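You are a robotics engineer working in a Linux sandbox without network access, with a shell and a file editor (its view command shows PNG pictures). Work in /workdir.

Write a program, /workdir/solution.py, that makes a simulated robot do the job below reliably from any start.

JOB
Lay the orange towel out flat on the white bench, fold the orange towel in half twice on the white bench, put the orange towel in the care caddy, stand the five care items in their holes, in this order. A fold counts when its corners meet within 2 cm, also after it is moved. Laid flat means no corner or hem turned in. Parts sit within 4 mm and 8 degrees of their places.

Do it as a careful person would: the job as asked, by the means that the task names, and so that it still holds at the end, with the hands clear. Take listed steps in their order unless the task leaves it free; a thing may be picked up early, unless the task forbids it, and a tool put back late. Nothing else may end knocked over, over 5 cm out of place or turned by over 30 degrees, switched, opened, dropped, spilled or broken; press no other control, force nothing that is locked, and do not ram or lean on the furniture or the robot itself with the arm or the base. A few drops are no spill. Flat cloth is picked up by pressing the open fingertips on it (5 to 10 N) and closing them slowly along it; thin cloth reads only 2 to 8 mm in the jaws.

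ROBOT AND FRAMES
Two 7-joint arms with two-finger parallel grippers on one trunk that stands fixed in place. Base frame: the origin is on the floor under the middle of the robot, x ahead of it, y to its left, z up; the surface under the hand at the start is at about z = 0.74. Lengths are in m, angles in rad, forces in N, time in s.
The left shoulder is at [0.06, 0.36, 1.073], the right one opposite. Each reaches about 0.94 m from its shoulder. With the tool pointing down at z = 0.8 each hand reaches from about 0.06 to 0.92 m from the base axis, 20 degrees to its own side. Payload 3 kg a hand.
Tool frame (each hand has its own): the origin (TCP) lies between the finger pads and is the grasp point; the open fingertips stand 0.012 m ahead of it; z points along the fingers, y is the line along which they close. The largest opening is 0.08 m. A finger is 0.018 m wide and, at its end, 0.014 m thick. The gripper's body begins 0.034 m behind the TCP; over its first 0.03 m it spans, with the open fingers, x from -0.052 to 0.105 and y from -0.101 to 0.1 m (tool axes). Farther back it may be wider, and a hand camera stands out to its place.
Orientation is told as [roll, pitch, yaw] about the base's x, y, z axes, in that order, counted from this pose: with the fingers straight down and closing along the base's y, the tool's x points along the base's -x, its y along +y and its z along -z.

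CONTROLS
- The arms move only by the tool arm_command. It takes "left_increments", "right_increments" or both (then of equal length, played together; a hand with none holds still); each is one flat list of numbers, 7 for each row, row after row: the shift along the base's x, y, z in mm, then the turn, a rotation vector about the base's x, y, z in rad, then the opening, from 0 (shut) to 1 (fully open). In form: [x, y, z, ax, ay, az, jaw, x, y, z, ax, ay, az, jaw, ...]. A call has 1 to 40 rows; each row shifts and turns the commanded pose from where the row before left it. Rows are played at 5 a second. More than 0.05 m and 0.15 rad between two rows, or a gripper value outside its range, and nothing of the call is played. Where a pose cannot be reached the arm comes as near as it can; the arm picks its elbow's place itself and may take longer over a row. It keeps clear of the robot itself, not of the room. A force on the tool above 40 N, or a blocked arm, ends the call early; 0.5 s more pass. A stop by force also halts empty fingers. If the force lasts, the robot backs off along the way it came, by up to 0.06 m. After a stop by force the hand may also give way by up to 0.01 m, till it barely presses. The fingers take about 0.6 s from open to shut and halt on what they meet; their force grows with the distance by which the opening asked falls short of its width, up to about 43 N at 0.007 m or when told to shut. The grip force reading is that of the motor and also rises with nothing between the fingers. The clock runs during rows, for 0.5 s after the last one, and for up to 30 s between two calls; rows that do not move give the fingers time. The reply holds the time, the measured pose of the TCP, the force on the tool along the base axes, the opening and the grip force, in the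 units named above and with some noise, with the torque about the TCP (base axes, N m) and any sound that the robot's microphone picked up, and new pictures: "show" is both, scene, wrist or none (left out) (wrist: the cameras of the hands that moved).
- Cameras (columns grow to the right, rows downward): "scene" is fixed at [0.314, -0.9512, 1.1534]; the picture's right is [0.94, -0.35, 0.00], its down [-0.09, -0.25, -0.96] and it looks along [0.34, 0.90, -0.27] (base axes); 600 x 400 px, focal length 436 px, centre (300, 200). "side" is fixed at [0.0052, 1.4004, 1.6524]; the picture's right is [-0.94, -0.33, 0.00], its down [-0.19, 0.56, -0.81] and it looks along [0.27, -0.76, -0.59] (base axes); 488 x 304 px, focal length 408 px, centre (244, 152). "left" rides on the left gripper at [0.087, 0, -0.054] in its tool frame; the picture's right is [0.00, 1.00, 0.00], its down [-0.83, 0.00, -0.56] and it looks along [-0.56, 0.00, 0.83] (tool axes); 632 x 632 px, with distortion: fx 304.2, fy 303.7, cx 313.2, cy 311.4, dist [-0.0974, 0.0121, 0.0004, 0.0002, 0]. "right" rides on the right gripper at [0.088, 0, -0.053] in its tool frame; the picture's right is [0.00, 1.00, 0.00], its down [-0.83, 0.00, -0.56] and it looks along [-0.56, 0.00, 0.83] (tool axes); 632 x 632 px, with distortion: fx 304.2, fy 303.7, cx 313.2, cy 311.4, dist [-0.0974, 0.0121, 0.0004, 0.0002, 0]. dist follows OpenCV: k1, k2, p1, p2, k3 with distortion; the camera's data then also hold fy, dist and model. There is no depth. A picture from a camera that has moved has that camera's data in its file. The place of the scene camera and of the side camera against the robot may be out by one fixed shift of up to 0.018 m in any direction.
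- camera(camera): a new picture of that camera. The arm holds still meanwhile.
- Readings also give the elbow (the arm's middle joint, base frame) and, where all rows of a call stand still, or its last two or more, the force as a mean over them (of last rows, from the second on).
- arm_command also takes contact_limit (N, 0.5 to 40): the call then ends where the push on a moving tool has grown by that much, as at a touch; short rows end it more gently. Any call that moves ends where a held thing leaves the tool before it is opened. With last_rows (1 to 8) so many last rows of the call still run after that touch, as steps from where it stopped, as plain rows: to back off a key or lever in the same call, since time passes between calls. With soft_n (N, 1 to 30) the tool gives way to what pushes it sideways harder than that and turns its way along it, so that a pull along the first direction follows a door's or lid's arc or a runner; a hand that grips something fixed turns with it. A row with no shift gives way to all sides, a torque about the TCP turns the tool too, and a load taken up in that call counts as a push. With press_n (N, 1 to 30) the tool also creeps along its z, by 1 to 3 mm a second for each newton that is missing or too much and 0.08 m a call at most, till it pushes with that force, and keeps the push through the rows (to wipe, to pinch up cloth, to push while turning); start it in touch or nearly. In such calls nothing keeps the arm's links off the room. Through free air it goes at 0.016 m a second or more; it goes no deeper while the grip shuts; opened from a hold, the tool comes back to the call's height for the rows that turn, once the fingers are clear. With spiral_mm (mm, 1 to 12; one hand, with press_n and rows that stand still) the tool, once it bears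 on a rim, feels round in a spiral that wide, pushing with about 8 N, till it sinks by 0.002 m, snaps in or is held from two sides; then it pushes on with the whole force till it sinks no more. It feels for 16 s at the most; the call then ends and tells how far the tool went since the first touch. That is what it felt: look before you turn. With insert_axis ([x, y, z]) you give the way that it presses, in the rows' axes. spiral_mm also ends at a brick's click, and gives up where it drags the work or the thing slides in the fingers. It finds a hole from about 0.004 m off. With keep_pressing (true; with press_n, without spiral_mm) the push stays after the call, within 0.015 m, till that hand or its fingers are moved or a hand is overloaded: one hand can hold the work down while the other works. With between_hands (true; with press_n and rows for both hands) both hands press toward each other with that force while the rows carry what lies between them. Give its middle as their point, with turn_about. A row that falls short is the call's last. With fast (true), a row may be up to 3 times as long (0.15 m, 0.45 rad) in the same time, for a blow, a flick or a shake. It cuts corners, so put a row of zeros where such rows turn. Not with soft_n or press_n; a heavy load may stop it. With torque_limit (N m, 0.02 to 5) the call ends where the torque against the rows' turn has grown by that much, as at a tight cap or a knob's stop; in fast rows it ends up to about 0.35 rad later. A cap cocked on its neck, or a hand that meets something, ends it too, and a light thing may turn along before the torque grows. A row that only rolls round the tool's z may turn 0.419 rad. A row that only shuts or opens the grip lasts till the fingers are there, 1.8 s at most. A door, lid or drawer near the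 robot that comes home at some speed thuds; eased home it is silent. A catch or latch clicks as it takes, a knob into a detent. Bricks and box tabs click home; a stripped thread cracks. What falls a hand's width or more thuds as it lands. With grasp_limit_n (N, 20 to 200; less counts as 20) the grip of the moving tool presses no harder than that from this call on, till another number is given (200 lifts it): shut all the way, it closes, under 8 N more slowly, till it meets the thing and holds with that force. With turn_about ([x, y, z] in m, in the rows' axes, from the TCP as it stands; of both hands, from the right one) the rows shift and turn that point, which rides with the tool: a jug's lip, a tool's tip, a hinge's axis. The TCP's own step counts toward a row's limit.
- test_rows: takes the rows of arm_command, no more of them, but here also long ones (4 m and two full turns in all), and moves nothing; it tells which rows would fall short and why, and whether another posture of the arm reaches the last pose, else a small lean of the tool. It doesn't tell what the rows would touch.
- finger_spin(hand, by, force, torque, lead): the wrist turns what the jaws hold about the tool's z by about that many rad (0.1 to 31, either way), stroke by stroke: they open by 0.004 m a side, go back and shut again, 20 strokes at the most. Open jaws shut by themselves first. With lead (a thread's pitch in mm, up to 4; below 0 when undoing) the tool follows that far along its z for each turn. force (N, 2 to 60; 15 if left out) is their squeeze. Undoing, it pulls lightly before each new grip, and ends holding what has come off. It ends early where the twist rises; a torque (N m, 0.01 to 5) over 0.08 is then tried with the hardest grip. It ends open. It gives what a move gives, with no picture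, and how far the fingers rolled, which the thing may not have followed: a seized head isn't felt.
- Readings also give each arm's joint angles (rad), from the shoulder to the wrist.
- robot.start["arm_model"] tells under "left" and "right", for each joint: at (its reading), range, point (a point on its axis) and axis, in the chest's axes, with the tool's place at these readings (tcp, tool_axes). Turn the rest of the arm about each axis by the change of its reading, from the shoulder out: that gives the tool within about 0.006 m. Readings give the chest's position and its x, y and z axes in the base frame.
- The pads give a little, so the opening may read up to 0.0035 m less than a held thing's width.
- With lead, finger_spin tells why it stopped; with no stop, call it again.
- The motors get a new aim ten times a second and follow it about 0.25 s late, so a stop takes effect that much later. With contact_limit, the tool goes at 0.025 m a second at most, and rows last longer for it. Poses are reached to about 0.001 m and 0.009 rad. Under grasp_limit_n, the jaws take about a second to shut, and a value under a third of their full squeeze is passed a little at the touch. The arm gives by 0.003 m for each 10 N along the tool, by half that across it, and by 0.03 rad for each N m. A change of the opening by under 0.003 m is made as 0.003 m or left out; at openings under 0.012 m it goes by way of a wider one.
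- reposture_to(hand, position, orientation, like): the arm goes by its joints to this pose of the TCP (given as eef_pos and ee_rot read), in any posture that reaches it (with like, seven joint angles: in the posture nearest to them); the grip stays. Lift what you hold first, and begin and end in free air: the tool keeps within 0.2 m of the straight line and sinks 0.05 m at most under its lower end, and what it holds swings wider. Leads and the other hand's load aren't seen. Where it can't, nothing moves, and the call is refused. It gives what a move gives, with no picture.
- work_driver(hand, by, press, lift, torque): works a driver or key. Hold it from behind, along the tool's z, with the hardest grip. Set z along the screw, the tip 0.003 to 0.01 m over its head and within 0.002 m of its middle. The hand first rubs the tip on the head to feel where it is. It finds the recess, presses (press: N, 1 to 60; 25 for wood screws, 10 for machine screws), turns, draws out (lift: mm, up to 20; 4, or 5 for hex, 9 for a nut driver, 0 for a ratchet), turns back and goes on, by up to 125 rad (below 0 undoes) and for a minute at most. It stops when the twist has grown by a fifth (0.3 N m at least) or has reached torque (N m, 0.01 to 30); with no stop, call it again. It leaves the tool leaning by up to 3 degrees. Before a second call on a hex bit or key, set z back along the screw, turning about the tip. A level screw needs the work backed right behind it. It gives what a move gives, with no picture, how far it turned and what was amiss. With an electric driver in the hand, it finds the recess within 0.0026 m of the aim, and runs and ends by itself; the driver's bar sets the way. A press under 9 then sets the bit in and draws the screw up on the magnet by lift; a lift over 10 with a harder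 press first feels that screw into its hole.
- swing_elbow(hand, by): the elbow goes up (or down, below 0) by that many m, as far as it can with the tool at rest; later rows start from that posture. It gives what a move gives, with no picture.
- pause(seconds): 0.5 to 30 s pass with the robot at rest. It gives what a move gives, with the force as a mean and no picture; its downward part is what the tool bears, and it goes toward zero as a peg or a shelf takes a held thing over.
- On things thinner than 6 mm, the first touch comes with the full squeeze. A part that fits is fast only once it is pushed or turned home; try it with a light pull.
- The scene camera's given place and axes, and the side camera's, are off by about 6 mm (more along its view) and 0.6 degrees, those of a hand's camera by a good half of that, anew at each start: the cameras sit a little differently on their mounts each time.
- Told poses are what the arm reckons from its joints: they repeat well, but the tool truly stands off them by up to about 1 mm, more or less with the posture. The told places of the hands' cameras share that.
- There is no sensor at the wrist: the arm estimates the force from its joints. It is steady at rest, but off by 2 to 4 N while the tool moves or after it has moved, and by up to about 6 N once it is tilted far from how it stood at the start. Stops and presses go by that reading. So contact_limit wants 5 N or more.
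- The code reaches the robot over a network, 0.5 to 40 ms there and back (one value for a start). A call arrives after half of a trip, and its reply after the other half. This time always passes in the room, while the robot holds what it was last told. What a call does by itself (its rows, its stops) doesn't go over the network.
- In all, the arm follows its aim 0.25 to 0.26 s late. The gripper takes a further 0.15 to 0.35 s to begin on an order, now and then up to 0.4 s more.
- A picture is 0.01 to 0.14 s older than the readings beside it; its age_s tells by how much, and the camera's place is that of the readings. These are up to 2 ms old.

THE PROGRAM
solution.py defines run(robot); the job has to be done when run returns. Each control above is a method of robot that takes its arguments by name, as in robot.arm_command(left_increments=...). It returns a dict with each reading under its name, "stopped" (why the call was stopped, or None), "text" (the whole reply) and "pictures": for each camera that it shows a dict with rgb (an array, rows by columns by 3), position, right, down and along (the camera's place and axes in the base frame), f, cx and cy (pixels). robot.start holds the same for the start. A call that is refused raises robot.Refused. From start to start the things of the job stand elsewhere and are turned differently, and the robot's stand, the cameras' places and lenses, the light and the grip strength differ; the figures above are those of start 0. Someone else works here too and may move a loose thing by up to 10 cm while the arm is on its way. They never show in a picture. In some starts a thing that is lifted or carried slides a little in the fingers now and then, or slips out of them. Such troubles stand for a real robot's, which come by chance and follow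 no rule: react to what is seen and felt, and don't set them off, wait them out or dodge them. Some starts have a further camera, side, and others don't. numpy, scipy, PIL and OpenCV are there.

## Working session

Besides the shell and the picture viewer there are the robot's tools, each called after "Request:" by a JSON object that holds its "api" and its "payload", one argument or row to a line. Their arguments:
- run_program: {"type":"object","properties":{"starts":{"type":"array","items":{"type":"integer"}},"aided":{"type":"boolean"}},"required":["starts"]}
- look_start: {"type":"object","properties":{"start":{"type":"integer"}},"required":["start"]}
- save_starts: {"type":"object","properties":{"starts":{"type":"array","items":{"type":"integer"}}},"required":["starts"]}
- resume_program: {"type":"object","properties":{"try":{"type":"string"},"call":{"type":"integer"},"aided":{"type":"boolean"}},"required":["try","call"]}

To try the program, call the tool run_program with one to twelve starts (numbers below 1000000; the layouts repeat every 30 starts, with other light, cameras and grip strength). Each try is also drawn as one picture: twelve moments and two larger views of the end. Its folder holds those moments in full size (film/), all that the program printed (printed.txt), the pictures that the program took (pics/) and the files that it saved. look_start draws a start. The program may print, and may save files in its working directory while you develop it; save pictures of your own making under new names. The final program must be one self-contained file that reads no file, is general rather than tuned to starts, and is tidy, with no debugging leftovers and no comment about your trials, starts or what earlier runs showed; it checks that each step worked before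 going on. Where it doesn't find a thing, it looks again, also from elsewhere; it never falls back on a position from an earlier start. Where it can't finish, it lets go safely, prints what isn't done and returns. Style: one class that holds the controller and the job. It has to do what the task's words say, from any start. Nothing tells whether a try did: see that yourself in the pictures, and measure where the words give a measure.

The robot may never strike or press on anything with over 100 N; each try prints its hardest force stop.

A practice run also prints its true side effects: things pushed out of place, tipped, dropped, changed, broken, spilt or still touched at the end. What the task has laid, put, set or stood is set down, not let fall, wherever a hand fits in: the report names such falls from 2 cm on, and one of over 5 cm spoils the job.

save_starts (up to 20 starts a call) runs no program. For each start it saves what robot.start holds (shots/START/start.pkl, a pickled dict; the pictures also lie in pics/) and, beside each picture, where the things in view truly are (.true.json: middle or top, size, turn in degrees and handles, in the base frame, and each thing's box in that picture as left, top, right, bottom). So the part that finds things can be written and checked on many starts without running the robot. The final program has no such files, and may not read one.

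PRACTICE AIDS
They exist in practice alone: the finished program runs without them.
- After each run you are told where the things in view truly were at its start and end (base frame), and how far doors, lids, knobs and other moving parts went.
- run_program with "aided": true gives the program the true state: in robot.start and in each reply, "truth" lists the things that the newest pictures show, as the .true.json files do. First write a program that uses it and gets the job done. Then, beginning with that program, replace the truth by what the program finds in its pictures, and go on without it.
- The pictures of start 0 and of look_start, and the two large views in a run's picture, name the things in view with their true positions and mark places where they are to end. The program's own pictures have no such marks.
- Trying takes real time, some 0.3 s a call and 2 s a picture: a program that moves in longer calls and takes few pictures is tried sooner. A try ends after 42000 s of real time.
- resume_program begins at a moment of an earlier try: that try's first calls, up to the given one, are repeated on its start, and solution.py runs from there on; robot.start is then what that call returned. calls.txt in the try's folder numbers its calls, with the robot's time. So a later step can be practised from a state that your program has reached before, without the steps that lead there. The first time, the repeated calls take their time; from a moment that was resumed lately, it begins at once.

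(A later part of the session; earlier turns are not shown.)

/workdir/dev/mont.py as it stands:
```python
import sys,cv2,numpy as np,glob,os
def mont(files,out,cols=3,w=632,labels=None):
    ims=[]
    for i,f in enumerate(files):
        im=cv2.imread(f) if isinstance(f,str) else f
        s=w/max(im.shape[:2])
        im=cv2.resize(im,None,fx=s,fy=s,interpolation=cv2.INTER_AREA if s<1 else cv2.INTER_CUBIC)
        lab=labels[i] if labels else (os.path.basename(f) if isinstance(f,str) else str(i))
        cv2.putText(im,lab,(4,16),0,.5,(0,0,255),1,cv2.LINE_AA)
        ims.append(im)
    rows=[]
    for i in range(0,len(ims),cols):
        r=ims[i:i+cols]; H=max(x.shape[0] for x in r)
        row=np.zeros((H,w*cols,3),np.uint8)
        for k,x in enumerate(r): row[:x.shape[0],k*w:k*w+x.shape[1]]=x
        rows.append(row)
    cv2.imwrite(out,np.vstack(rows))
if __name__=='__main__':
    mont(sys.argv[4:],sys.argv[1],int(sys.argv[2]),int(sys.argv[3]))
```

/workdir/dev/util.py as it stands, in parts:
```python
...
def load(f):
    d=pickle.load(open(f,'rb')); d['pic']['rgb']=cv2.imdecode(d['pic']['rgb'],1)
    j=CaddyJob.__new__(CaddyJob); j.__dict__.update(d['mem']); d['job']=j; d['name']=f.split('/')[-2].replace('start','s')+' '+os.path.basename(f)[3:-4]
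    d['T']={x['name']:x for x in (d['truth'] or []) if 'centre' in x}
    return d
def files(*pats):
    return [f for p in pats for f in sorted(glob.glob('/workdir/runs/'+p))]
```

```bash
cd /workdir/dev; cat p5_items.py
```

```text
    # ------------------------------------------------------------------ the care items in pictures

    @staticmethod
    def ring(width, square, centre=(0.0, 0.0), length=None):
        """Points round a circle or a rectangle, with their outward normals: rows of x, y, nx, ny."""
        if not square:
            normals = toward(np.arange(32) * np.pi / 16).T
            return np.c_[centre + normals * width / 2, normals]
        half = np.array([length or width, width]) / 2
        normals = np.repeat([[1.0, 0.0], [0.0, 1.0], [-1.0, 0.0], [0.0, -1.0]], 8, axis=0)
        sideways = np.abs(normals[:, ::-1]) * np.tile(np.linspace(-0.8, 0.8, 8), 4)[:, None]
        return np.c_[centre + (normals + sideways) * half, normals]

    def fit_edges(self, picture, shape, z, xy, reach, angles):
        """Lays a shape's edges on those in the picture, within `reach` of xy: place, angle and how well they agree."""
        cell = 0.0005
        low = np.asarray(xy) - (np.linalg.norm(shape[:, :2], axis=1).max() + reach + 0.012)
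        view = np.log(self.top_down(picture, low, 2 * np.asarray(xy) - low, z, cell=cell).astype(np.float32) + 12)

        def best(blur, xy, reach, step, angles):
            slopes = np.stack(np.gradient(cv2.GaussianBlur(view, (0, 0), blur), axis=(0, 1)), -1) * blur
            shifts = np.arange(-reach, reach + step / 2, step)
            places = xy + np.stack(np.meshgrid(shifts, shifts), -1).reshape(-1, 2)
            found = []
            for angle in angles:
                turn = np.array([toward(angle), perp(toward(angle))])
                cells = np.rint((places[:, None] + shape[:, :2] @ turn - low) / cell).astype(int)
                across = np.einsum("pkcn,kn->pkc", slopes[cells[..., 0], cells[..., 1]], shape[:, 2:] @ turn)
                strength = np.linalg.norm(across, axis=2)
                scores = (strength / (strength + 0.05)).mean(1)
                found.append((scores.max(), angle, places[scores.argmax()]))
            return max(found, key=lambda one: one[0])

        _, angle, xy = best(2.5, xy, reach, 0.001, angles)
        spacing = angles[1] - angles[0] if len(angles) > 1 else 0.0
        score, angle, xy = best(1.3, xy, 0.001, 0.00025, np.unique(angle + spacing * np.linspace(-0.8, 0.8, 9)))
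        return xy, angle, score

    def hole(self, item):
        return self.caddy_point(HOLE_ALONG, item.hole[0])

    def in_caddy(self, point, start=-CADDY_SIZE[0] / 2):
        """Whether a point lies over the caddy, and farther along it than `start`."""
        offset, along = point[:2] - self.caddy["middle"], self.caddy["along"]
        return start < offset @ along < CADDY_SIZE[0] / 2 + 0.007 and abs(cross(along, offset)) < CADDY_SIZE[1] / 2 + 0.005

    def find_rack(self, picture):
        """Corrects the caddy's place by the rims of the holes and the rack's long sides."""
        near, far = np.subtract(RACK_ALONG, HOLE_ALONG)
        sides = [(x, y, 1.0, 0.0) for x in (near, far) for y in np.linspace(-0.1, 0.1, 20)]
        shape = np.vstack([self.ring(item.hole[1], item.square, (0.0, item.hole[0])) for item in ITEMS] + [sides])
        xy, angle, score = self.fit_edges(picture, shape, RACK_Z, self.caddy_point(HOLE_ALONG, 0), 0.012,
                                          heading(self.caddy["along"]) + np.linspace(-0.06, 0.06, 7))
        if score < 0.25:
            return False
        self.caddy = {"middle": xy - HOLE_ALONG * toward(angle), "along": toward(angle)}
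        return True

    def coloured(self, picture, low, high):
        """The pixels, clear of the fingers, whose log(red / green), log(blue / green) and log(brightness) lie in a range."""
        tone = np.log(self.balanced(picture))
        colours = np.dstack([tone[..., 0] - tone[..., 1], tone[..., 2] - tone[..., 1], tone.max(2)])
        match = ((colours > low) & (colours < high)).all(2)
        match[385:] = False
        return match

    def wood(self, picture):
        return self.opened(self.coloured(picture, *WOOD), 5)

    def patches(self, picture, item):
        """How much each pixel looks like the middle of the item's telltale patch, and the best sight lines to it."""
        match = self.coloured(picture, item.low, item.high).astype(np.float32)
        size = picture["f"] * item.parts[-1][2] / (picture["position"][2] - BENCH_Z - item.mark)
        likeness = cv2.GaussianBlur(match, (0, 0), size / 3) - cv2.GaussianBlur(match, (0, 0), size)
        peaks = (likeness > 0.12) & (likeness >= cv2.dilate(likeness, np.ones((11, 11))))
        if item is BRUSH:
            peaks &= cv2.distanceTransform((~self.wood(picture)).astype(np.uint8), cv2.DIST_L2, 3) < 1.2 * size
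        peaks = np.argwhere(peaks)[np.argsort(-likeness[peaks])]
        lines = self.sight_lines(picture, peaks[:, ::-1]) @ picture["axes"] if len(peaks) else np.zeros((0, 3))
        spots = picture["position"] + lines * (RACK_Z + item.mark - picture["position"][2]) / lines[:, 2:]
        return likeness, [unit(line) for line in lines[spots[:, 0] > self.near_x - 0.01][:12]]

    def has_handle(self, bristles, woods):
        """Whether two pictures show the brush's wooden handle, running from its bristles to where it can rest."""
        ways = np.array([[*np.cos(slope) * toward(angle), np.sin(slope)] for angle in np.arange(36) * np.pi / 18
                         for slope in (-np.pi / 2, -1.0, -0.5, -0.25, 0.0, 0.25, 0.5)])
        feet = bristles[2] + BRUSH.mark * ways[:, 2]
        ways = ways[(feet > BENCH_Z - 0.012) & (feet < RACK_Z + 0.022)]
        points = bristles + ways[:, None] * np.linspace(0.025, 0.05, 6)[:, None]
        shares = [wood[tuple(self.pixels(picture, points).T[::-1])].mean(0) for picture, wood in woods]
        return bool((np.sort(shares, axis=0)[-2] > 0.8).any())

    def locate(self, item, pictures):
        """The place of the item's telltale patch, where sight lines from two pictures meet; or None."""
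        seen = [(picture, *self.patches(picture, item)) for picture in pictures]
        found = []
        for (first, _, lines), (second, _, others) in combinations(seen, 2):
            for a, b in product(lines, others):
                s, t = np.linalg.lstsq(np.c_[a, -b], second["position"] - first["position"], rcond=None)[0]
                ends = first["position"] + s * a, second["position"] + t * b
                point = np.mean(ends, axis=0)
                if (dist(*ends) < 0.006 and BENCH_Z - 0.012 < point[2] < RACK_Z + item.mark + 0.01
                        and point[0] > self.near_x - 0.03 and point[1] > self.right_y - 0.03):
                    votes = sorted(likeness[tuple(self.pixels(picture, point)[::-1])] for picture, likeness, _ in seen)
                    found.append((sum(votes[-3:]), point))
        points = [point for score, point in sorted(found, key=lambda one: -one[0]) if score > (0.4 if item is BRUSH else 0.7)]
        if item is BRUSH:       # much else is black too, and the bristles hardly show against the rack
            woods = [(picture, self.wood(picture)) for picture in pictures]
            points = (p for p in [np.r_[self.hole(item), FLOOR_Z + item.mark]] + points if self.has_handle(p, woods))
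        return next(iter(points), None)

    def find_items(self):
        """The caddy and every item that can be found, looking from more places while one is missing."""
        self.park("right")
        pictures, places = [], {}
        views = ((0.2, 0.6), (0.13, 0.74), (0.22, 0.84), (0.3, 0.66), (0.12, 0.5), (0.16, 0.98), (0.4, 0.8), (0.15, 0.33))
        for dx, dy in views:
            pictures.append(self.look_down("left", (self.near_x + dx, self.right_y + dy), 0.4))
            if len(pictures) == 1 and not self.find_rack(pictures[0]):
                self.look_for_caddy()
            if len(pictures) >= 3:
                found = {item: self.locate(item, pictures) for item in ITEMS if item not in places}
                places.update({item: point for item, point in found.items() if point is not None})
                if len(places) == len(ITEMS):
                    break
        return places

    def in_hole(self, item, mark):
        return dist(mark[:2], self.hole(item)) < 0.009 and abs(mark[2] - item.mark - FLOOR_Z) < 0.011

    @staticmethod
    def top_of(item, mark):
        """The top of an item if it stands: on the bench, on the stock board or on something higher."""
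        foot = mark[2] - item.mark + 0.002
        return np.r_[mark[:2], (foot if foot > BOARD_Z + 0.007 else np.clip(foot, BENCH_Z, BOARD_Z)) + item.parts[-1][1]]

    def look_over(self, hand, point, yaw):
        """A picture from straight above a point, at about that yaw if the hand needn't lean for it."""
        camera = np.array([point[0], point[1], max(point[2] + 0.13, 0.95)])
        goals = []
        for turn in np.linspace(-2.0, 2.0, 9):
            tcp = camera.copy()
            for _ in range(4):
                goal = self.aloft(hand, tcp, tcp[2], yaw + turn)
                tcp += camera - goal[:3] - axes_of(goal) @ CAMERA
            cramped = max(0.28 - dist(goal[:2], self.shoulder[OTHER[hand]][:2]), 0)
            goals.append((np.linalg.norm(goal[3:5]) + 0.05 * abs(turn) + 5 * cramped, goal))
        self.travel(hand, min(goals, key=lambda pair: pair[0])[1])
        return self.snap(hand)

    def look_at_item(self, hand, item, mark, yaw):
        """A close look: whether the item stands, the place of its top and its angle; None if it is not there."""
        top, (_, height, width) = self.top_of(item, mark), item.parts[-1]
        picture = self.look_over(hand, top, yaw)
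        lines = self.patches(picture, item)[1]
        spots = [picture["position"] + line * (mark[2] - picture["position"][2]) / line[2] for line in lines]
        mark = next((spot for spot in spots if dist(spot, mark) < 0.025), mark)
        readings = []
        if mark[2] > BENCH_Z + item.mark - 0.018:
            angles = np.arange(18) * np.pi / 36 if item.square else [0.0]
            xy, angle, score = self.fit_edges(picture, self.ring(width, item.square), top[2] - 0.001, mark[:2], 0.011, angles)
            readings.append((score, True, np.r_[xy, top[2]], angle))
        if mark[2] < BENCH_Z + item.mark - 0.004 or self.in_caddy(mark, RACK_ALONG[0] - 0.01):
            patch = height / 2 if len(item.parts) == 1 else height - 0.007
            z = max(mark[2] + 0.002 - (width / 2 if item.square else 0.0), BENCH_Z + width / 2)
            shape = np.vstack([self.ring(w, True, ((a + b) / 2 - patch, 0.0), b - a) for a, b, w in item.parts])
            xy, angle, score = self.fit_edges(picture, shape, z + (width / 2 if item.square else 0.0), mark[:2], 0.011,
                                              np.arange(72) * np.pi / 36)
            readings.append((score, False, np.r_[xy + (height - patch) * toward(angle), z], angle))
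        score, *reading = max(readings, key=lambda one: one[0])
        return reading if score > 0.45 else None

    # ------------------------------------------------------------------ handling the care items

    def obstacles(self, places, but):
        """Points on the caddy's rim, on the rack's edge and on the other items."""
        points = [[*self.caddy_point(RACK_ALONG[0], y), RACK_Z] for y in np.linspace(-0.11, 0.11, 40)]
        for inset, share, side in product((0.0, 0.005), np.linspace(-1, 1, 50), (-1, 1)):
            half = np.divide(CADDY_SIZE, 2) - inset
            points += [[*self.caddy_point(*half * way), BENCH_Z + CADDY_HEIGHT] for way in ((share, side), (side, share))]
        for item, mark in places.items():
            if item is not but:
                foot = min(self.top_of(item, mark)[2] - item.parts[-1][1], mark[2] - item.mark + 0.018)
                points += [[*p, foot + top] for _, top, width in item.parts
                           for p in self.ring(width, False, mark[:2])[::4, :2]]
        return np.array(points)

    @staticmethod
    def clearance(at, opening, points):
        """Room between points and the fingers, body and camera of a hand."""
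        x, y, z = ((points - at[:3]) @ axes_of(at)).T
        fingers = np.max([np.abs(x) - 0.012, np.abs(y) - opening / 2 - 0.016 - 1.5 * np.maximum(-z - 0.008, 0), z - TIP], 0)
        body = np.max([-0.052 - x, x - 0.105, np.abs(y) - 0.1, z + 0.034], 0)
        return float(np.minimum(fingers, body).min())

    def hand_for(self, item, point):
        """The hand that can stand upright at the point; if both can, one that also gets to the item's hole."""
        def slack(hand, xy):
            return 0.245 - abs(self.stretch(hand, xy, point[2]) - 0.46)

        return max(HANDS, key=lambda h: (slack(h, point) > 0, slack(h, self.hole(item)) > 0, h == "left", slack(h, point)))

    def grasp_pose(self, hand, item, top, places, angle=None):
        """The upright grasp with the most room round it, and that room. `angle` is that of a square item's sides."""
        middle = self.middle_yaw(hand, top)
        yaws = np.arange(-16, 16) * np.pi / 8 if angle is None else angle + np.arange(-5, 6) * np.pi / 2
        points = self.obstacles(places, item)
        grasps = [pose(top, top[2] - item.grip, yaw) for yaw in yaws if abs(yaw - middle) < 2.4]
        rooms = [self.clearance(at, item.parts[-1][2] + 0.024, points) for at in grasps]
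        return max(zip(grasps, rooms), key=lambda pair: min(pair[1], 0.01) - 0.001 * abs(pair[0][5] - middle))

    def holds(self, hand, item):
        return self.jaw[hand] == 0 and any(abs(self.width(hand) - width) < 0.006 for _, _, width in item.parts)

    def release(self, hand):
        """Opens the fingers a little and draws them straight back."""
        self.set_jaws([hand], min(self.width(hand) + 0.014, OPEN))
        at = self.here(hand)
        back = at - np.r_[0.04 * axes_of(at)[:, 2], 0, 0, 0]
        self.go(hand, back, back + [0, 0, 0.06, 0, 0, 0], step=0.02)

    def close_on(self, hand, item, at):
        """Goes in along the fingers, grips and lifts; False if the hand met something or holds nothing."""
        before = at - np.r_[0.03 * axes_of(at)[:, 2], 0, 0, 0]
        if self.go(hand, before + [0, 0, 0.02, 0, 0, 0], before, step=0.025):
            if not self.go(hand, at, step=0.004, contact_limit=7):      # the fingertips may have met what it lies on
                self.go(hand, self.raised(hand, 0.004))
            if dist(self.here(hand)[:3], at[:3]) < 0.012:
                self.set_jaws([hand], 0.0)
        if self.holds(hand, item):
            self.go(hand, self.raised(hand, 0.035), step=0.012)
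        if not self.holds(hand, item):
            self.release(hand)
        return self.holds(hand, item)

    def set_down(self, hand, foot, yaw=None, tilt=0.0):
        """Puts the held item, whose foot is that far under the TCP, on the free bench right of the caddy."""
        xy = np.array([self.near_x + 0.2, self.wall_y() - 0.25] if tilt else [self.near_x + 0.12, self.wall_y() - 0.115])
        yaw = self.azimuth(hand, xy) - SIDE[hand] * np.pi / 2 if yaw is None else yaw
        self.travel(hand, pose(xy, 0.87 + foot, yaw), 0.87 + foot)
        self.go(hand, *[tilted(xy, z + foot, yaw, tilt) for z in (0.85, BENCH_Z + 0.025)], step=0.03)
        if self.width(hand) > 0.01:
            self.go(hand, tilted(xy, BENCH_Z + TIP, yaw, tilt), step=0.005, contact_limit=6)
        self.release(hand)

    def draw_out(self, item, top, angle, points):
        """Presses the shut fingertips on a lying item that is hemmed in, and rolls or draws it to where there is room."""
        (start, end, width), height = item.parts[0], item.parts[-1][1]
        axis = top[:2] - np.outer(np.linspace(0, height, 5), toward(angle))
        way = max(toward(angle + np.arange(8) * np.pi / 4).T,
                  key=lambda way: np.sqrt(cdist(axis + 0.02 * way, points[:, :2]).min(1)).sum())
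        spot = top[:2] - (height - (start + end) / 2) * toward(angle) + 0.003 * way
        hand = self.hand_for(item, top)
        at = pose(spot, top[2] + width / 2 + TIP, self.yaw_for(hand, spot, toward(angle), self.middle_yaw(hand, spot)))
        self.park(OTHER[hand], far=True)
        self.jaw[hand] = 0.0
        if self.travel(hand, at + [0, 0, 0.08, 0, 0, 0], 0.93) and self.go(hand, at + [0, 0, 0.02, 0, 0, 0], step=0.02):
            self.go(hand, at - [0, 0, 0.014, 0, 0, 0], step=0.003, contact_limit=5)
            if self.here(hand)[2] > at[2] - 0.009:
                self.play({hand: [[*4 * way, 0, 0, 0, 0, 0]] * 8}, press_n=5)
        self.go(hand, self.raised(hand, 0.1), step=0.025)

    def set_upright(self, item, top, angle, places):
        """One step toward standing a lying item up: room is made, it is carried to the free bench, or it is turned."""
        height, points, options = item.parts[-1][1], self.obstacles(places, item), []
        if item.square and np.cos(angle) < 0:       # the two ends of a block are alike
            top, angle = top - np.r_[height * toward(angle), 0], angle + np.pi
        z = max(top[2] + 0.003, BENCH_Z + 0.017)
        # the hand, how far from the top it grips, whether it is turned round, and how far its fingers lean to the foot
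        grasps = [("right", 0.009, 0, 0.65), *product(HANDS, (0.012, 0.04, height - 0.012), (0, 1), [0.0])]
        for hand, back, turned, lean in grasps:
            spot = top[:2] - back * toward(angle)
            middle = self.middle_yaw(hand, spot)
            at = tilted(spot, z, middle + wrap(angle + turned * np.pi - middle), -lean)
            opening = max(w for a, b, w in item.parts if a - 0.015 < height - back < b + 0.015) + 0.014
            room = self.clearance(at, opening, points)
            if (room > (0.003 if lean else -0.002) and abs(at[5] - middle) < 2.6
                    and 0.215 < self.stretch(hand, spot, z, at[3:5] @ toward(self.azimuth(hand, spot))) < 0.7):
                end = (height - back, None, np.pi / 2 - lean) if lean else (0.02, -SIDE[hand] * turned * np.pi)
                options.append((lean + min(room, 0.006) - 0.02 * abs(back - 0.04), hand, at, opening, end))
        for _, hand, at, opening, end in sorted(options, key=lambda option: -option[0])[:2]:
            self.park(OTHER[hand], far=True)
            self.jaw[hand] = opening
            if self.travel(hand, at + [0, 0, 0.14, 0, 0, 0], 0.93) and self.close_on(hand, item, at):
                self.set_down(hand, *end)
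                return
        self.draw_out(item, top, angle, points)

    def insert(self, hand, item):
        """Carries the held item to the rack and lowers it into its hole; False if it doesn't get it in.

        Where the foot meets the rim it is lifted and tried a little aside: dragged, it would tilt or shift the caddy.
        """
        foot = item.parts[-1][1] - item.grip

        def over(xy, z):
            return self.aloft(hand, xy, z + foot, heading(self.caddy["along"]) - SIDE[hand] * np.pi / 2)

        self.travel(hand, over(self.caddy_point(0.065, -SIDE[hand] * 0.075), 0.85), 0.85 + foot)
        if not (self.holds(hand, item) and self.find_rack(self.snap(hand))):
            return False
        self.go(hand, over(self.hole(item), 0.85), step=0.025)
        level = RACK_Z + 0.012
        offsets = [(0.0015 * row, 0.0017 * (column + row % 2 / 2)) for row in range(-2, 3) for column in range(-3, 4)]
        for along, across in sorted(offsets, key=lambda offset: np.hypot(1.3 * offset[0], offset[1]))[:23]:
            spot = self.caddy_point(HOLE_ALONG + along, item.hole[0] + across)
            self.go(hand, over(spot, level + 0.004), step=0.025, rest=1)
            if not self.holds(hand, item):
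                return False
            self.go(hand, over(spot, FLOOR_Z - 0.004), step=0.003, contact_limit=6)
            level = self.here(hand)[2] - foot
            if level < RACK_Z - 0.008:
                self.play({hand: [[0] * 7] * 10}, press_n=8)
                if self.here(hand)[2] - foot < FLOOR_Z - 0.0055:        # it hangs askew, beside the hole
                    return False
                self.release(hand)
                return True
            self.go(hand, self.raised(hand, 0.004))
        return False

    def stand(self, item, places):
        """One go at an item; True if it was felt to sink into its hole."""
        top = self.top_of(item, places[item])
        hand = self.hand_for(item, top)
        self.park(OTHER[hand], far=True)
        self.jaw[hand] = item.parts[-1][2] + 0.024
        reading = self.look_at_item(hand, item, places[item], self.grasp_pose(hand, item, top, places)[0][5])
        if reading is None:
            return False
        stands, top, angle = reading
        if not stands:
            self.set_upright(item, top, angle, places)
        elif self.close_on(hand, item, self.grasp_pose(hand, item, top, places, angle if item.square else None)[0]):
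            # what has fallen into the caddy may lean there, and is first stood on the bench
            if not self.in_caddy(top) and self.stretch(hand, self.hole(item), top[2]) < 0.705 and self.insert(hand, item):
                return True
            if self.holds(hand, item):
                self.set_down(hand, item.parts[-1][1] - item.grip)
            else:
                self.release(hand)
        return False

    def turn_of(self, item, places):
        """Low for an item that is in the way of the others, then for one that stands with room round it."""
        mark = places[item]
        if self.in_caddy(mark) or mark[1] < self.caddy["middle"][1]:
            return 0
        top = self.top_of(item, mark)
        if mark[2] < BENCH_Z + item.mark - 0.012:
            return 3
        return 1 if self.grasp_pose(self.hand_for(item, top), item, top, places)[1] > 0.003 else 2

    def stand_items(self):
        """Stands the items in their holes and checks after each where they all are."""
        tries, seated = dict.fromkeys(ITEMS, 0), dict.fromkeys(ITEMS, False)
        while True:
            places = self.find_items()
            left = [item for item in ITEMS if not (seated[item] and item in places and self.in_hole(item, places[item]))]
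            if not left:
                return
            choice = [item for item in left if item in places and tries[item] < 14]
            if not choice:
                raise RuntimeError("not in its hole: " + ", ".join(item.name for item in left))
            item = min(choice, key=lambda item: (tries[item] // 7, self.turn_of(item, places)))
            tries[item] += 1
            seated[item] = self.stand(item, places)
```

```bash
cd /workdir/dev; cat hooks.py watch.txt e36.py; cat util.py; cat mem.py
```

```text
# ======== development wrapper ========
import pickle, time, sys, traceback
np.set_printoptions(precision=3, suppress=True, linewidth=200)
LOG = open('log.txt', 'w')
def log(*a): print(*a, file=LOG, flush=True)
def short(v):
    if isinstance(v, Item): return v.name.split()[0]
        if 'rgb' in v: return '<pic>'
        if 'fault' in v: return 'tip%s a%.0f f%.1f l%.3f/%.3f' % (v['point'], v['angle'], v['fault'], *v['lengths'])
        return '{' + ', '.join('%s: %s' % (short(k), short(x)) for k, x in v.items()) + '}'
    if isinstance(v, np.ndarray): return str(v) if v.size < 13 else '<%s>' % (v.shape,)
    if isinstance(v, (list, tuple)): return '(' + ', '.join(short(x) for x in v) + ')'
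    if isinstance(v, float): return '%.4f' % v
    return str(v)
class Dev(CaddyJob):
    n = 0; calls = 0; truth = None; t0 = time.time()
    def __init__(self, robot):
        if 'arm_model' not in robot.start:
            robot.start['arm_model'] = {h: {'point': [[0.06, 0.36 * SIDE[h], 0]] * 2} for h in HANDS}
        CaddyJob.__init__(self, robot)
        if 'MEM' in globals() and robot.start['time_s'] > 1:
            self.__dict__.update({k: v for k, v in pickle.loads(MEM).items() if k not in ('jaw', 'n', 'calls')})
            self.calls = CALLS
            self.jaw = {h: 0.0 if self.width(h) < 0.012 else min(self.width(h), OPEN) for h in HANDS}
    def view(self, cam, name):
        p = self.call('camera', camera=cam)['pictures'][cam]; self.n += 1
        cv2.imwrite('my_%03d_%s_%s.png' % (self.n, cam, name), p['rgb'][:, :, ::-1]); t = self.thing('orange towel')
        log('   VIEW', self.n, '#%d' % self.calls, cam, name, t and (t['own_corners'], t['lies_open']))
    def call(self, control, **a):
        r = CaddyJob.call(self, control, **a); self.calls += 1; s = self.state
        if r.get('truth'): self.truth = r['truth']
        if control != 'camera':
            hs = [h for h in HANDS if h + '_increments' in a or a.get('hand') == h] or HANDS
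            opt = {k: v for k, v in a.items() if 'increments' not in k}
            log('      #%d t=%.1f' % (self.calls, s['time_s']), *['%s%s F%s w%.4f g%.0f' % (h[0], self.here(h), s[h + '_force'], self.width(h), s[h + '_gripper_force']) for h in hs], opt or '', 'Q', *[np.round(s[h + '_joint angles'], 2) for h in hs])
            ex = [l for l in r['text'].split('\n') if l.strip() and not l.startswith(('time_s', 'left_', 'right_', 'chest ', 'left joints allow', 'right joints allow', 'stops so far'))]
            if ex: log('      TEXT', ex)
        return r
    def find_items(self):
        places = CaddyJob.find_items(self); T = {x['name']: x for x in (self.truth or []) if 'centre' in x}
        log('ERRS', *['%s%s' % (i.name[:4], (1000 * (p - [*T[i.name]['centre'][:2], T[i.name]['foot_top_z'][0] + i.mark])).round(0).astype(int) if i.name in T else p) for i, p in places.items()], 'CADDY', 'care caddy' in T and (1000 * (self.caddy['middle'] - T['care caddy']['centre'][:2])).round(1))
        return places
    def thing(self, name):
        l = [x for x in (self.truth or []) if x['name'] == name]
        return l[-1] if l else None
    def snap(self, hand):
        p = CaddyJob.snap(self, hand); self.n += 1; f = sys._getframe(1)
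        while f.f_code.co_name in ('look_down', 'w', 'look_at_towel', 'limited', '<listcomp>', '<genexpr>', 'look_over'): f = f.f_back
        q = dict(p); q['rgb'] = cv2.imencode('.png', p['rgb'])[1]
        pickle.dump(dict(pic=q, truth=self.truth, hand=hand, poses={h: self.here(h) for h in HANDS}, widths={h: self.width(h) for h in HANDS},
                         mem={k: v for k, v in self.__dict__.items() if k not in ('robot', 'state', 'truth')}), open('my_%03d_%s_%s.pkl' % (self.n, hand[0], f.f_code.co_name), 'wb'))
        t = self.thing('orange towel')
        log('   PIC', self.n, '#%d' % self.calls, hand, f.f_code.co_name, t and (t['own_corners'], t['lies_open']))
        return p
def traced(name):
    fn = getattr(CaddyJob, name)
    def w(self, *a, **k):
        quiet = name in QUIET
        if not quiet: log('>', name, *[short(x) for x in a if not (isinstance(x, dict) and len(x) > 2 and isinstance(next(iter(x)), Item))], short(k) if k else '')
        r = fn(self, *a, **k)
        log('<', name, short(r), *(['w=%.4f' % self.width(a[0])] if name == 'pinch' else []), *([] if quiet else ['t=%.0f #%d real=%.0f' % (self.state['time_s'], self.calls, time.time() - self.t0)]))
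        return r
    setattr(Dev, name, w)
QUIET = 'near_hem end_now hem_middle hem_line lies_on_top fit_edges next_corner best_hem lies_flat calibrate find_bench find_caddy'.split()
for _n in QUIET + 'stand insert turn_back_ears brush draw_out set_upright set_down close_on take_lowest lowest_point open_out spread take take_fold smooth fold_lengthwise fold_across stow straighten inspect lift_packet slide_to_edge take_end take_middle take_diagonal lay_flat'.split() + globals().get('MORE', []):
    if hasattr(CaddyJob, _n): traced(_n)
def run(robot):
    job = Dev(robot)
    try:
        globals().get('experiment', Dev.run)(job)
    except Exception:
        log(traceback.format_exc()); print(traceback.format_exc().strip().split('\n')[-1])
    log('END', short({k: v for k, v in job.__dict__.items() if k in ('mount', 'near_x', 'right_y', 'caddy')}))
def tstate(job, name, cam='right'):
    if cam: job.call('camera', camera=cam)
    t = job.thing('orange towel')
    if not t: return
    T = np.array(t['own_corners']); job.T0 = getattr(job, 'T0', None)
    if name == 'flat':
        job.T0 = [np.argmax(T[:, :2] @ d) for d in ([-1, 1], [-1, -1], [1, -1], [1, 1])]
    T = T[job.T0 or [0, 1, 2, 3]]; m = lambda a, b: '%s=%.0f' % ((1000 * (T[a] - T[b])).round().astype(int), 1000 * dist(T[a], T[b]))
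    log('STATE', name, 'L', m(0, 3), 'R', m(1, 2), 'in', m(1, 0), 'out', m(2, 3), 'z', (1000 * (T[:, 2] - .741)).round().astype(int), 'w %.1f %.1f' % (1000 * job.width('left'), 1000 * job.width('right')), '|', T[:, :2].ravel())
def watch(job):
    lf, fo = Dev.lay_flat, Dev.inspect
    def lay_flat(self):
        self.rounds = getattr(self, 'rounds', 0) + 1
        if self.rounds > ROUNDS: raise RuntimeError('dev cap')
        o = lf(self); tstate(self, 'flat', None); print('flat at %.0f' % self.state['time_s']); return o
    def inspect(self, folds):
        o, seams = fo(self, folds); tstate(self, 'fold%d' % folds, None); e = -1
        if self.thing('orange towel') and getattr(self, 'T0', None):
            T = np.array(self.thing('orange towel')['own_corners'])[self.T0]
            e = max(dist(T[a], T[b]) for a, b in (((0, 3), (1, 2)) if folds == 1 else combinations(range(4), 2)))
        v = 'bad' if o is None else 's%d' % len(seams)
        log('CHECK', folds, 'worst %.0f' % (1000 * e), v); print('f%d:%.0f' % (folds, 1000 * e), v, end='; ')
        return o, seams
    Dev.lay_flat, Dev.inspect = lay_flat, inspect
def drop_some(job, rng, count):
    ins = Dev.insert; drops = [ITEMS[k] for k in rng.permutation(5)[:count]]
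    def insert(self, hand, item):
        if item not in drops: return ins(self, hand, item)
        drops.remove(item); foot = item.parts[-1][1] - item.grip
        if not self.go(hand, np.r_[self.here(hand)[:2], 0.85 + foot, self.here(hand)[3:]]): return False
        goal = self.aloft(hand, self.caddy_point(0.065, -SIDE[hand] * 0.075), 0.85 + foot, heading(self.caddy["along"]) - SIDE[hand] * np.pi / 2)
        at = self.here(hand); part = rng.uniform(0, 0.9); n = int(dist(at[:3], goal[:3]) / 0.04) + 2; d = (goal - at) / n
        self.play({hand: [[*(1000 * d[:3]), 0, 0, float(np.clip(d[5], -.14, .14)), 0 if k < int(part * n) - 1 else 0.05] for k in range(n)] + [[0] * 6 + [0.05]] * 8}); self.jaw[hand] = 0.05
        log('DROP', item.name, part); print('drop', item.name[:5], '%.1f' % part, end='; ')
        return False
    Dev.insert = insert
def watch(job):
    lf, fo = Dev.lay_flat, Dev.inspect
    def lay_flat(self):
        self.rounds = getattr(self, 'rounds', 0) + 1
        if self.rounds > ROUNDS: raise RuntimeError('dev cap')
        o = lf(self); tstate(self, 'flat', None); print('flat at %.0f' % self.state['time_s']); return o
    def inspect(self, folds):
        o, seams = fo(self, folds); tstate(self, 'fold%d' % folds, None); e = -1
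        if self.thing('orange towel') and getattr(self, 'T0', None):
            T = np.array(self.thing('orange towel')['own_corners'])[self.T0]
            e = max(dist(T[a], T[b]) for a, b in (((0, 3), (1, 2)) if folds == 1 else combinations(range(4), 2)))
        v = 'bad' if o is None else 's%d' % len(seams)
        log('CHECK', folds, 'worst %.0f' % (1000 * e), v); print('f%d:%.0f' % (folds, 1000 * e), v, end='; ')
        return o, seams
    Dev.lay_flat, Dev.inspect = lay_flat, inspect
def drop_some(job, rng, count):
    ins = Dev.insert; drops = [ITEMS[k] for k in rng.permutation(5)[:count]]
    def insert(self, hand, item):
        if item not in drops: return ins(self, hand, item)
        drops.remove(item); foot = item.parts[-1][1] - item.grip
        if not self.go(hand, np.r_[self.here(hand)[:2], 0.85 + foot, self.here(hand)[3:]]): return False
        goal = self.aloft(hand, self.caddy_point(0.065, -SIDE[hand] * 0.075), 0.85 + foot, heading(self.caddy["along"]) - SIDE[hand] * np.pi / 2)
        at = self.here(hand); part = rng.uniform(0, 0.9); n = int(dist(at[:3], goal[:3]) / 0.04) + 2; d = (goal - at) / n
        self.play({hand: [[*(1000 * d[:3]), 0, 0, float(np.clip(d[5], -.14, .14)), 0 if k < int(part * n) - 1 else 0.05] for k in range(n)] + [[0] * 6 + [0.05]] * 8}); self.jaw[hand] = 0.05
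        log('DROP', item.name, part); print('drop', item.name[:5], '%.1f' % part, end='; ')
        return False
    Dev.insert = insert
ROUNDS = 2
def experiment(job):
    global LEAN
    seed = int(1e4 * job.here('left')[0]) + int(1e4 * job.here('right')[1]); rng = np.random.default_rng(abs(seed))
    LEAN = (0.0, 0.3)[seed % 2]; print('LEAN', LEAN, end='; '); log('LEAN', LEAN)
    watch(job); drop_some(job, rng, 2)
    job.run()
    tstate(job, 'end', 'left')
import sys,glob,pickle,os,cv2,numpy as np
sys.path.insert(0,'/workdir/dev')
from mont import mont
from job import *
np.set_printoptions(precision=4,suppress=True,linewidth=200)
def load(f):
    d=pickle.load(open(f,'rb')); d['pic']['rgb']=cv2.imdecode(d['pic']['rgb'],1)
    j=CaddyJob.__new__(CaddyJob); j.__dict__.update(d['mem']); d['job']=j; d['name']=f.split('/')[-2].replace('start','s')+' '+os.path.basename(f)[3:-4]
    d['T']={x['name']:x for x in (d['truth'] or []) if 'centre' in x}
    return d
def files(*pats):
    return [f for p in pats for f in sorted(glob.glob('/workdir/runs/'+p))]
import sys,glob,pickle
# mem.py RUN CALL : memory of the last picture taken up to that call
run,call=sys.argv[1],int(sys.argv[2]); best=None
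for f in sorted(glob.glob('/workdir/runs/%s/my_*.pkl'%run)):
    m=pickle.load(open(f,'rb'))['mem']
    if best is None or m['calls']<=call: best=m
print('MEM = %r\nCALLS = %d'%(pickle.dumps(best),call))
```

```bash
cd /workdir/runs; for s in 510 511 520; do echo == $s; awk '/DROP round/{f=1} f' 069_start$s/log.txt | grep -v '^      #' | grep -v 'PIC' | grep -v fit_edges | cut -c1-190 | head -42; done
```

```text
== 510
DROP round dauber brush 0.49778813425653684
< stand False t=593 #308 real=1261
ERRS gree[ 0 -1 -4] mini[ 2 -1  1] ceda[ 0 -6 -8] sued[0 1 2] roun[-33  -2 -59] CADDY False
> stand round 
> set_upright round [0.444 0.259 0.761] 3.1765 
> draw_out round [0.444 0.259 0.761] 3.1765 <(496, 3)> 
      TEXT ["stopped in row 2 (left hand): the force on the tool changed by as much as was asked; the commanded pose now lies on the row's line, as far along as the tool got"]
< draw_out None t=612 #321 real=1284
< set_upright None t=612 #321 real=1284
< stand False t=612 #321 real=1284
ERRS gree[ 2 -1 -5] mini[ 1 -1  0] ceda[-1 -6 -4] sued[0 0 2] roun[-34  -2 -57] CADDY False
> stand round 
> set_upright round [0.444 0.259 0.763] 3.1765 
> draw_out round [0.444 0.259 0.763] 3.1765 <(496, 3)> 
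      TEXT ["stopped in row 3 (left hand): the force on the tool changed by as much as was asked; the commanded pose now lies on the row's line, as far along as the tool got"]
< draw_out None t=632 #334 real=1307
< set_upright None t=632 #334 real=1307
< stand False t=632 #334 real=1307
ERRS gree[ 2 -3 -6] mini[ 1 -1  1] ceda[ 1 -5 -5] sued[-1  0  1] roun[ 53  -2 -41] CADDY False
> stand round 
> set_upright round [0.551 0.272 0.779] 2.1991 
> draw_out round [0.551 0.272 0.779] 2.1991 <(496, 3)> 
      TEXT ['stopped in row 4 (left hand): the force on the tool passed its limit at 50 N (the readings are from after the stop); the commanded pose is now the measured one']
< draw_out None t=651 #345 real=1326
< set_upright None t=651 #345 real=1326
< stand False t=651 #345 real=1326
ERRS gree[ 1 -1 -5] mini[ 2  0 -1] ceda[ 1 -4 -6] sued[-1  1  2] roun[-34  -2 -60] CADDY False
> stand round 
> set_upright round [0.444 0.257 0.76 ] 3.1940 
> draw_out round [0.444 0.257 0.76 ] 3.1940 <(496, 3)> 
      TEXT ["stopped in row 2 (left hand): the force on the tool changed by as much as was asked; the commanded pose now lies on the row's line, as far along as the tool got"]
< draw_out None t=670 #358 real=1349
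< set_upright None t=670 #358 real=1349
< stand False t=670 #358 real=1349
ERRS gree[ 1 -1  0] mini[ 1 -1  2] ceda[ 0 -5 -5] sued[0 0 3] roun[-34  -3 -58] CADDY False
> stand round 
> set_upright round [0.444 0.257 0.762] 3.2114 
> draw_out round [0.444 0.257 0.762] 3.2114 <(496, 3)> 
      TEXT ["stopped in row 3 (left hand): the force on the tool changed by as much as was asked; the commanded pose now lies on the row's line, as far along as the tool got"]
< draw_out None t=691 #371 real=1372
< set_upright None t=691 #371 real=1372
< stand False t=691 #371 real=1372
== 511
DROP round dauber brush 0.42679485037712767
< stand False t=880 #437 real=2447
ERRS gree[ 0 -1 -5] mini[-1  0  0] ceda[ -1   2 -22] sued[-2  1  2] roun[-35  -1 -56] CADDY False
> stand round 
> set_upright round [0.429 0.159 0.765] 3.1765 
> draw_out round [0.429 0.159 0.765] 3.1765 <(496, 3)> 
      TEXT ["stopped in row 3 (left hand): the force on the tool changed by as much as was asked; the commanded pose now lies on the row's line, as far along as the tool got"]
< draw_out None t=898 #450 real=2468
< set_upright None t=898 #450 real=2468
< stand False t=898 #450 real=2468
ERRS gree[ 1 -1 -7] mini[ 0 -2 -1] ceda[ -1   1 -25] sued[-1 -1  0] roun[-35  -1 -59] CADDY False
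> stand round 
> set_upright round [0.43  0.159 0.762] 3.1765 
> draw_out round [0.43  0.159 0.762] 3.1765 <(496, 3)> 
      TEXT ["stopped in row 2 (left hand): the force on the tool changed by as much as was asked; the commanded pose now lies on the row's line, as far along as the tool got"]
< draw_out None t=918 #463 real=2492
< set_upright None t=918 #463 real=2492
< stand False t=918 #463 real=2492
ERRS gree[ 0 -1 -4] mini[ 0 -1 -1] ceda[ -1   1 -26] sued[-1 -1 -2] roun[-34  -1 -58] CADDY False
> stand round 
> set_upright round [0.43  0.158 0.763] 3.1940 
> draw_out round [0.43  0.158 0.763] 3.1940 <(496, 3)> 
      TEXT ["stopped in row 3 (left hand): the force on the tool changed by as much as was asked; the commanded pose now lies on the row's line, as far along as the tool got"]
< draw_out None t=940 #476 real=2516
< set_upright None t=940 #476 real=2516
< stand False t=940 #476 real=2516
ERRS gree[ 0 -1 -4] mini[0 0 1] ceda[ -2   1 -25] sued[-1  0  1] roun[-35  -1 -58] CADDY False
> stand round 
> set_upright round [0.429 0.159 0.763] 3.1765 
> draw_out round [0.429 0.159 0.763] 3.1765 <(496, 3)> 
      TEXT ['stopped in row 2 (left hand): the force on the tool passed its limit at 40 N (the readings are from after the stop); the commanded pose is now the measured one']
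< draw_out None t=960 #489 real=2539
< set_upright None t=960 #489 real=2539
< stand False t=960 #489 real=2539
ERRS gree[ 0  0 -6] mini[ 1 -1 -3] ceda[ -1   1 -25] sued[-1  0  0] roun[-35  -1 -58] CADDY False
> stand round 
> set_upright round [0.43  0.16  0.763] 3.1765 
> draw_out round [0.43  0.16  0.763] 3.1765 <(496, 3)> 
      TEXT ["stopped in row 3 (left hand): the force on the tool changed by as much as was asked; the commanded pose now lies on the row's line, as far along as the tool got"]
< draw_out None t=980 #502 real=2562
< set_upright None t=980 #502 real=2562
< stand False t=980 #502 real=2562
== 520
DROP round dauber brush 0.06305646858124543
< stand False t=684 #354 real=1351
ERRS gree[ 2  2 -4] mini[ 1  1 -1] ceda[ 1  0 -5] sued[-1  2 -1] roun[-35  -2 -57] CADDY False
> stand round 
> set_upright round [0.493 0.082 0.758] 3.1067 
> draw_out round [0.493 0.082 0.758] 3.1067 <(496, 3)> 
      TEXT ["stopped in row 12 (left hand): the force on the tool changed by as much as was asked; the commanded pose now lies on the row's line, as far along as the tool got"]
< draw_out None t=704 #367 real=1371
< set_upright None t=704 #367 real=1371
< stand False t=704 #367 real=1371
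ERRS gree[1 2 1] mini[0 3 0] ceda[ 0  0 -5] sued[-1  3  0] roun[-34   0 -70] CADDY False
> stand round 
> set_upright round [0.494 0.093 0.748] 3.1765 
> draw_out round [0.494 0.093 0.748] 3.1765 <(496, 3)> 
      TEXT ["stopped in row 8 (left hand): the force on the tool changed by as much as was asked; the commanded pose now lies on the row's line, as far along as the tool got"]
< draw_out None t=724 #380 real=1392
< set_upright None t=724 #380 real=1392
< stand False t=724 #380 real=1392
ERRS gree[ 1  2 -3] mini[ 1  1 -2] ceda[ 0  0 -5] sued[ 0  2 -1] roun[-35   0 -67] CADDY False
> stand round 
> set_upright round [0.495 0.093 0.748] 3.1940 
> draw_out round [0.495 0.093 0.748] 3.1940 <(496, 3)> 
      TEXT ["stopped in row 8 (left hand): the force on the tool changed by as much as was asked; the commanded pose now lies on the row's line, as far along as the tool got"]
< draw_out None t=744 #393 real=1413
< set_upright None t=744 #393 real=1413
< stand False t=744 #393 real=1413
ERRS gree[ 2  2 -2] mini[ 1  1 -4] ceda[ 0  0 -5] sued[ 1  2 -3] roun[-34   0 -65] CADDY False
> stand round 
> set_upright round [0.495 0.096 0.749] 3.2289 
> draw_out round [0.495 0.096 0.749] 3.2289 <(496, 3)> 
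      TEXT ["stopped in row 8 (left hand): the force on the tool changed by as much as was asked; the commanded pose now lies on the row's line, as far along as the tool got"]
< draw_out None t=764 #406 real=1433
< set_upright None t=764 #406 real=1433
< stand False t=764 #406 real=1433
ERRS gree[ 1  2 -2] mini[ 2  1 -5] ceda[ 0  1 -3] sued[-1  3  0] roun[-35   0 -64] CADDY False
> stand round 
> set_upright round [0.495 0.097 0.751] 3.1940 
> draw_out round [0.495 0.097 0.751] 3.1940 <(496, 3)> 
      TEXT ["stopped in row 9 (left hand): the force on the tool changed by as much as was asked; the commanded pose now lies on the row's line, as far along as the tool got"]
< draw_out None t=786 #419 real=1455
< set_upright None t=786 #419 real=1455
< stand False t=786 #419 real=1455
```

```bash
cd /workdir/runs; for s in 510 520; do echo == $s; awk '/DROP round/{f=1} f' 069_start$s/log.txt | awk '/> draw_out/{n++} n==2' | grep -v fit_edges | sed 's/ Q .*//' | cut -c1-170 | head -16; done; ls 069_start510 | grep -c pkl; ls 069_start510/my_*look_at_item* | tail -3;  ls 069_start511/my_*look_at_item* | tail -1; ls 069_start520/my_*look_at_item* | tail -1; cat ../dev/mont.py
```

```text
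== 510
> draw_out round [0.444 0.259 0.763] 3.1765 <(496, 3)> 
      #330 t=625.8 l[ 0.503  0.259  0.864  0.002  0.    -1.539] F[-0.8, -0.9, 0.4] w0.0000 g20 
      #331 t=627.1 l[ 0.503  0.258  0.803  0.002  0.    -1.539] F[-1.3, -0.8, 0.1] w0.0000 g20 
      #332 t=628.2 l[ 0.503  0.258  0.802  0.004  0.    -1.539] F[0.5, -0.2, -0.5] w0.0000 g20 {'contact_limit': 5}
      TEXT ["stopped in row 3 (left hand): the force on the tool changed by as much as was asked; the commanded pose now lies on the row's line, as far along as the tool 
      #333 t=630.3 l[ 0.505  0.227  0.803  0.012  0.001 -1.526] F[0.4, 4.2, 6.1] w0.0000 g20 {'press_n': 5}
      #334 t=631.8 l[ 0.503  0.225  0.9    0.004  0.    -1.534] F[-0.6, -0.7, -0.3] w0.0000 g20 
< draw_out None t=632 #334 real=1307
< set_upright None t=632 #334 real=1307
< stand False t=632 #334 real=1307
      #335 t=635.4 l[ 0.501  0.192  1.111 -0.298 -0.004  0.002] F[-0.6, -0.2, 0.0] w0.0802 g0 
   PIC 73 #336 left find_items ([[0.511, 0.231, 0.745], [0.513, 0.231, 0.746], [0.518, 0.236, 0.753], [0.516, 0.227, 0.757]], 0.26)
      #337 t=636.9 l[ 0.429  0.333  1.109 -0.298 -0.008 -0.003] F[0.7, -2.6, -0.5] w0.0802 g0 
   PIC 74 #338 left find_items ([[0.511, 0.231, 0.745], [0.513, 0.231, 0.746], [0.518, 0.236, 0.753], [0.516, 0.227, 0.757]], 0.26)
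      #339 t=638.8 l[ 0.52   0.431  1.111 -0.307  0.006 -0.003] F[-0.3, -1.7, 1.1] w0.0802 g0 
   PIC 75 #340 left find_items ([[0.511, 0.231, 0.745], [0.513, 0.231, 0.746], [0.518, 0.236, 0.753], [0.516, 0.227, 0.757]], 0.26)
== 520
> draw_out round [0.494 0.093 0.748] 3.1765 <(496, 3)> 
      #376 t=717.8 l[ 0.553  0.099  0.848  0.002 -0.002 -1.533] F[-1.3, -1.2, 0.1] w0.0000 g19 
      #377 t=719.0 l[ 0.554  0.098  0.789  0.     0.    -1.54 ] F[-0.6, -2.0, 0.1] w0.0000 g19 
      #378 t=721.1 l[ 0.553  0.098  0.771 -0.002 -0.    -1.531] F[-0.3, -2.4, 1.0] w0.0000 g19 {'contact_limit': 5}
      TEXT ["stopped in row 8 (left hand): the force on the tool changed by as much as was asked; the commanded pose now lies on the row's line, as far along as the tool 
      #379 t=723.2 l[ 0.553  0.129  0.761  0.    -0.002 -1.531] F[-1.4, -1.9, 1.7] w0.0000 g19 {'press_n': 5}
      #380 t=724.5 l[ 0.552  0.13   0.86  -0.002 -0.    -1.531] F[-1.2, -1.3, 0.6] w0.0000 g19 
< draw_out None t=724 #380 real=1392
< set_upright None t=724 #380 real=1392
< stand False t=724 #380 real=1392
      #381 t=728.2 l[ 0.553 -0.006  1.111 -0.302  0.001  0.003] F[-0.5, -1.6, -1.4] w0.0801 g0 
   PIC 81 #382 left find_items ([[0.57, 0.025, 0.745], [0.574, 0.023, 0.746], [0.577, 0.025, 0.75], [0.569, 0.023, 0.753]], 0.25)
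      #383 t=729.7 l[ 0.484  0.134  1.109 -0.298 -0.004 -0.003] F[-0.4, -3.6, -0.2] w0.0801 g0 
   PIC 82 #384 left find_items ([[0.57, 0.025, 0.745], [0.574, 0.023, 0.746], [0.577, 0.025, 0.75], [0.569, 0.023, 0.753]], 0.25)
      #385 t=730.9 l[ 0.574  0.234  1.111 -0.3   -0.004 -0.003] F[-2.1, -2.3, 0.3] w0.0801 g0 
   PIC 83 #386 left find_items ([[0.57, 0.025, 0.745], [0.574, 0.023, 0.746], [0.577, 0.025, 0.75], [0.569, 0.023, 0.753]], 0.25)
129
069_start510/my_116_l_look_at_item.pkl
069_start510/my_120_l_look_at_item.pkl
069_start510/my_124_l_look_at_item.pkl
069_start511/my_151_l_look_at_item.pkl
069_start520/my_124_l_look_at_item.pkl
import sys,cv2,numpy as np,glob,os
def mont(files,out,cols=3,w=632,labels=None):
    ims=[]
    for i,f in enumerate(files):
        im=cv2.imread(f) if isinstance(f,str) else f
        s=w/max(im.shape[:2])
        im=cv2.resize(im,None,fx=s,fy=s,interpolation=cv2.INTER_AREA if s<1 else cv2.INTER_CUBIC)
        lab=labels[i] if labels else (os.path.basename(f) if isinstance(f,str) else str(i))
        cv2.putText(im,lab,(4,16),0,.5,(0,0,255),1,cv2.LINE_AA)
        ims.append(im)
    rows=[]
    for i in range(0,len(ims),cols):
        r=ims[i:i+cols]; H=max(x.shape[0] for x in r)
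        row=np.zeros((H,w*cols,3),np.uint8)
        for k,x in enumerate(r): row[:x.shape[0],k*w:k*w+x.shape[1]]=x
        rows.append(row)
    cv2.imwrite(out,np.vstack(rows))
if __name__=='__main__':
    mont(sys.argv[4:],sys.argv[1],int(sys.argv[2]),int(sys.argv[3]))
```

```bash
cd /workdir/dev; cat > t38.py <<'E'
from util import *
ims=[];L=[]
for f in [x for p in sys.argv[1:] for x in files(p)]:
    d=load(f); ims.append(d['pic']['rgb'][:,:,::-1].copy()); L.append(d['name'])
mont(ims,'/workdir/v/a.png',3,520,L)
E
python3 t38.py '069_start510/my_116*' '069_start511/my_151*' '069_start520/my_124*'; cd ../runs;  awk '/DROP/{f=1} f' 069_start516/log.txt | grep -v '^      #' | grep -v 'PIC' | grep -v fit_edges | cut -c1-170 | head -3; grep -n 'mini' 069_start516/log.txt | cut -c1-170 | head -20
```

```text
DROP cedar block 0.3386343325875814
< stand False t=706 #350 real=2035
ERRS gree[-2  2 -1] mini[-24 -21 -52] ceda[ -3   2 -31] sued[-2  3  3] roun[-2  2  0] CADDY False
459:ERRS gree[-2  3  0] mini[-24 -22 -53] ceda[-3  4 -3] sued[-2  3  1] roun[-2  2 -1] CADDY False
494:ERRS gree[-2  2 -5] mini[-24 -21 -52] ceda[-2  3  0] sued[-3  3 -1] roun[-2  3 -2] CADDY False
518:ERRS gree[-2  2 -1] mini[-24 -21 -52] ceda[ -3   2 -31] sued[-2  3  3] roun[-2  2  0] CADDY False
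550:ERRS gree[-2  2 -6] mini[-23 -21 -53] ceda[-10  -4 -38] sued[-3  4  1] roun[-4  3  0] CADDY False
586:ERRS gree[-3  1 -8] mini[-23 -21 -52] sued[-3  4  2] roun[-2  3  0] ceda[ -1  -3 -10] CADDY [-1.9  3.9]
618:ERRS gree[-2  2 -1] mini[-24 -20 -51] ceda[-3  2 -5] sued[-2  4 -1] roun[-2  3 -4] CADDY False
657:ERRS gree[-1  2 -8] mini[-25 -21 -55] ceda[-4  2 -4] sued[-3  2 -5] roun[-1  2 -5] CADDY False
688:ERRS gree[-1  0 -9] mini[-24 -21 -52] ceda[-4  1 -5] sued[-4  3 -4] roun[-3  3  0] CADDY False
689:> stand mini 
694:> set_upright mini [0.226 0.243 0.761] 3.9794 
699:> draw_out mini [0.226 0.243 0.761] 3.9794 <(504, 3)> 
```

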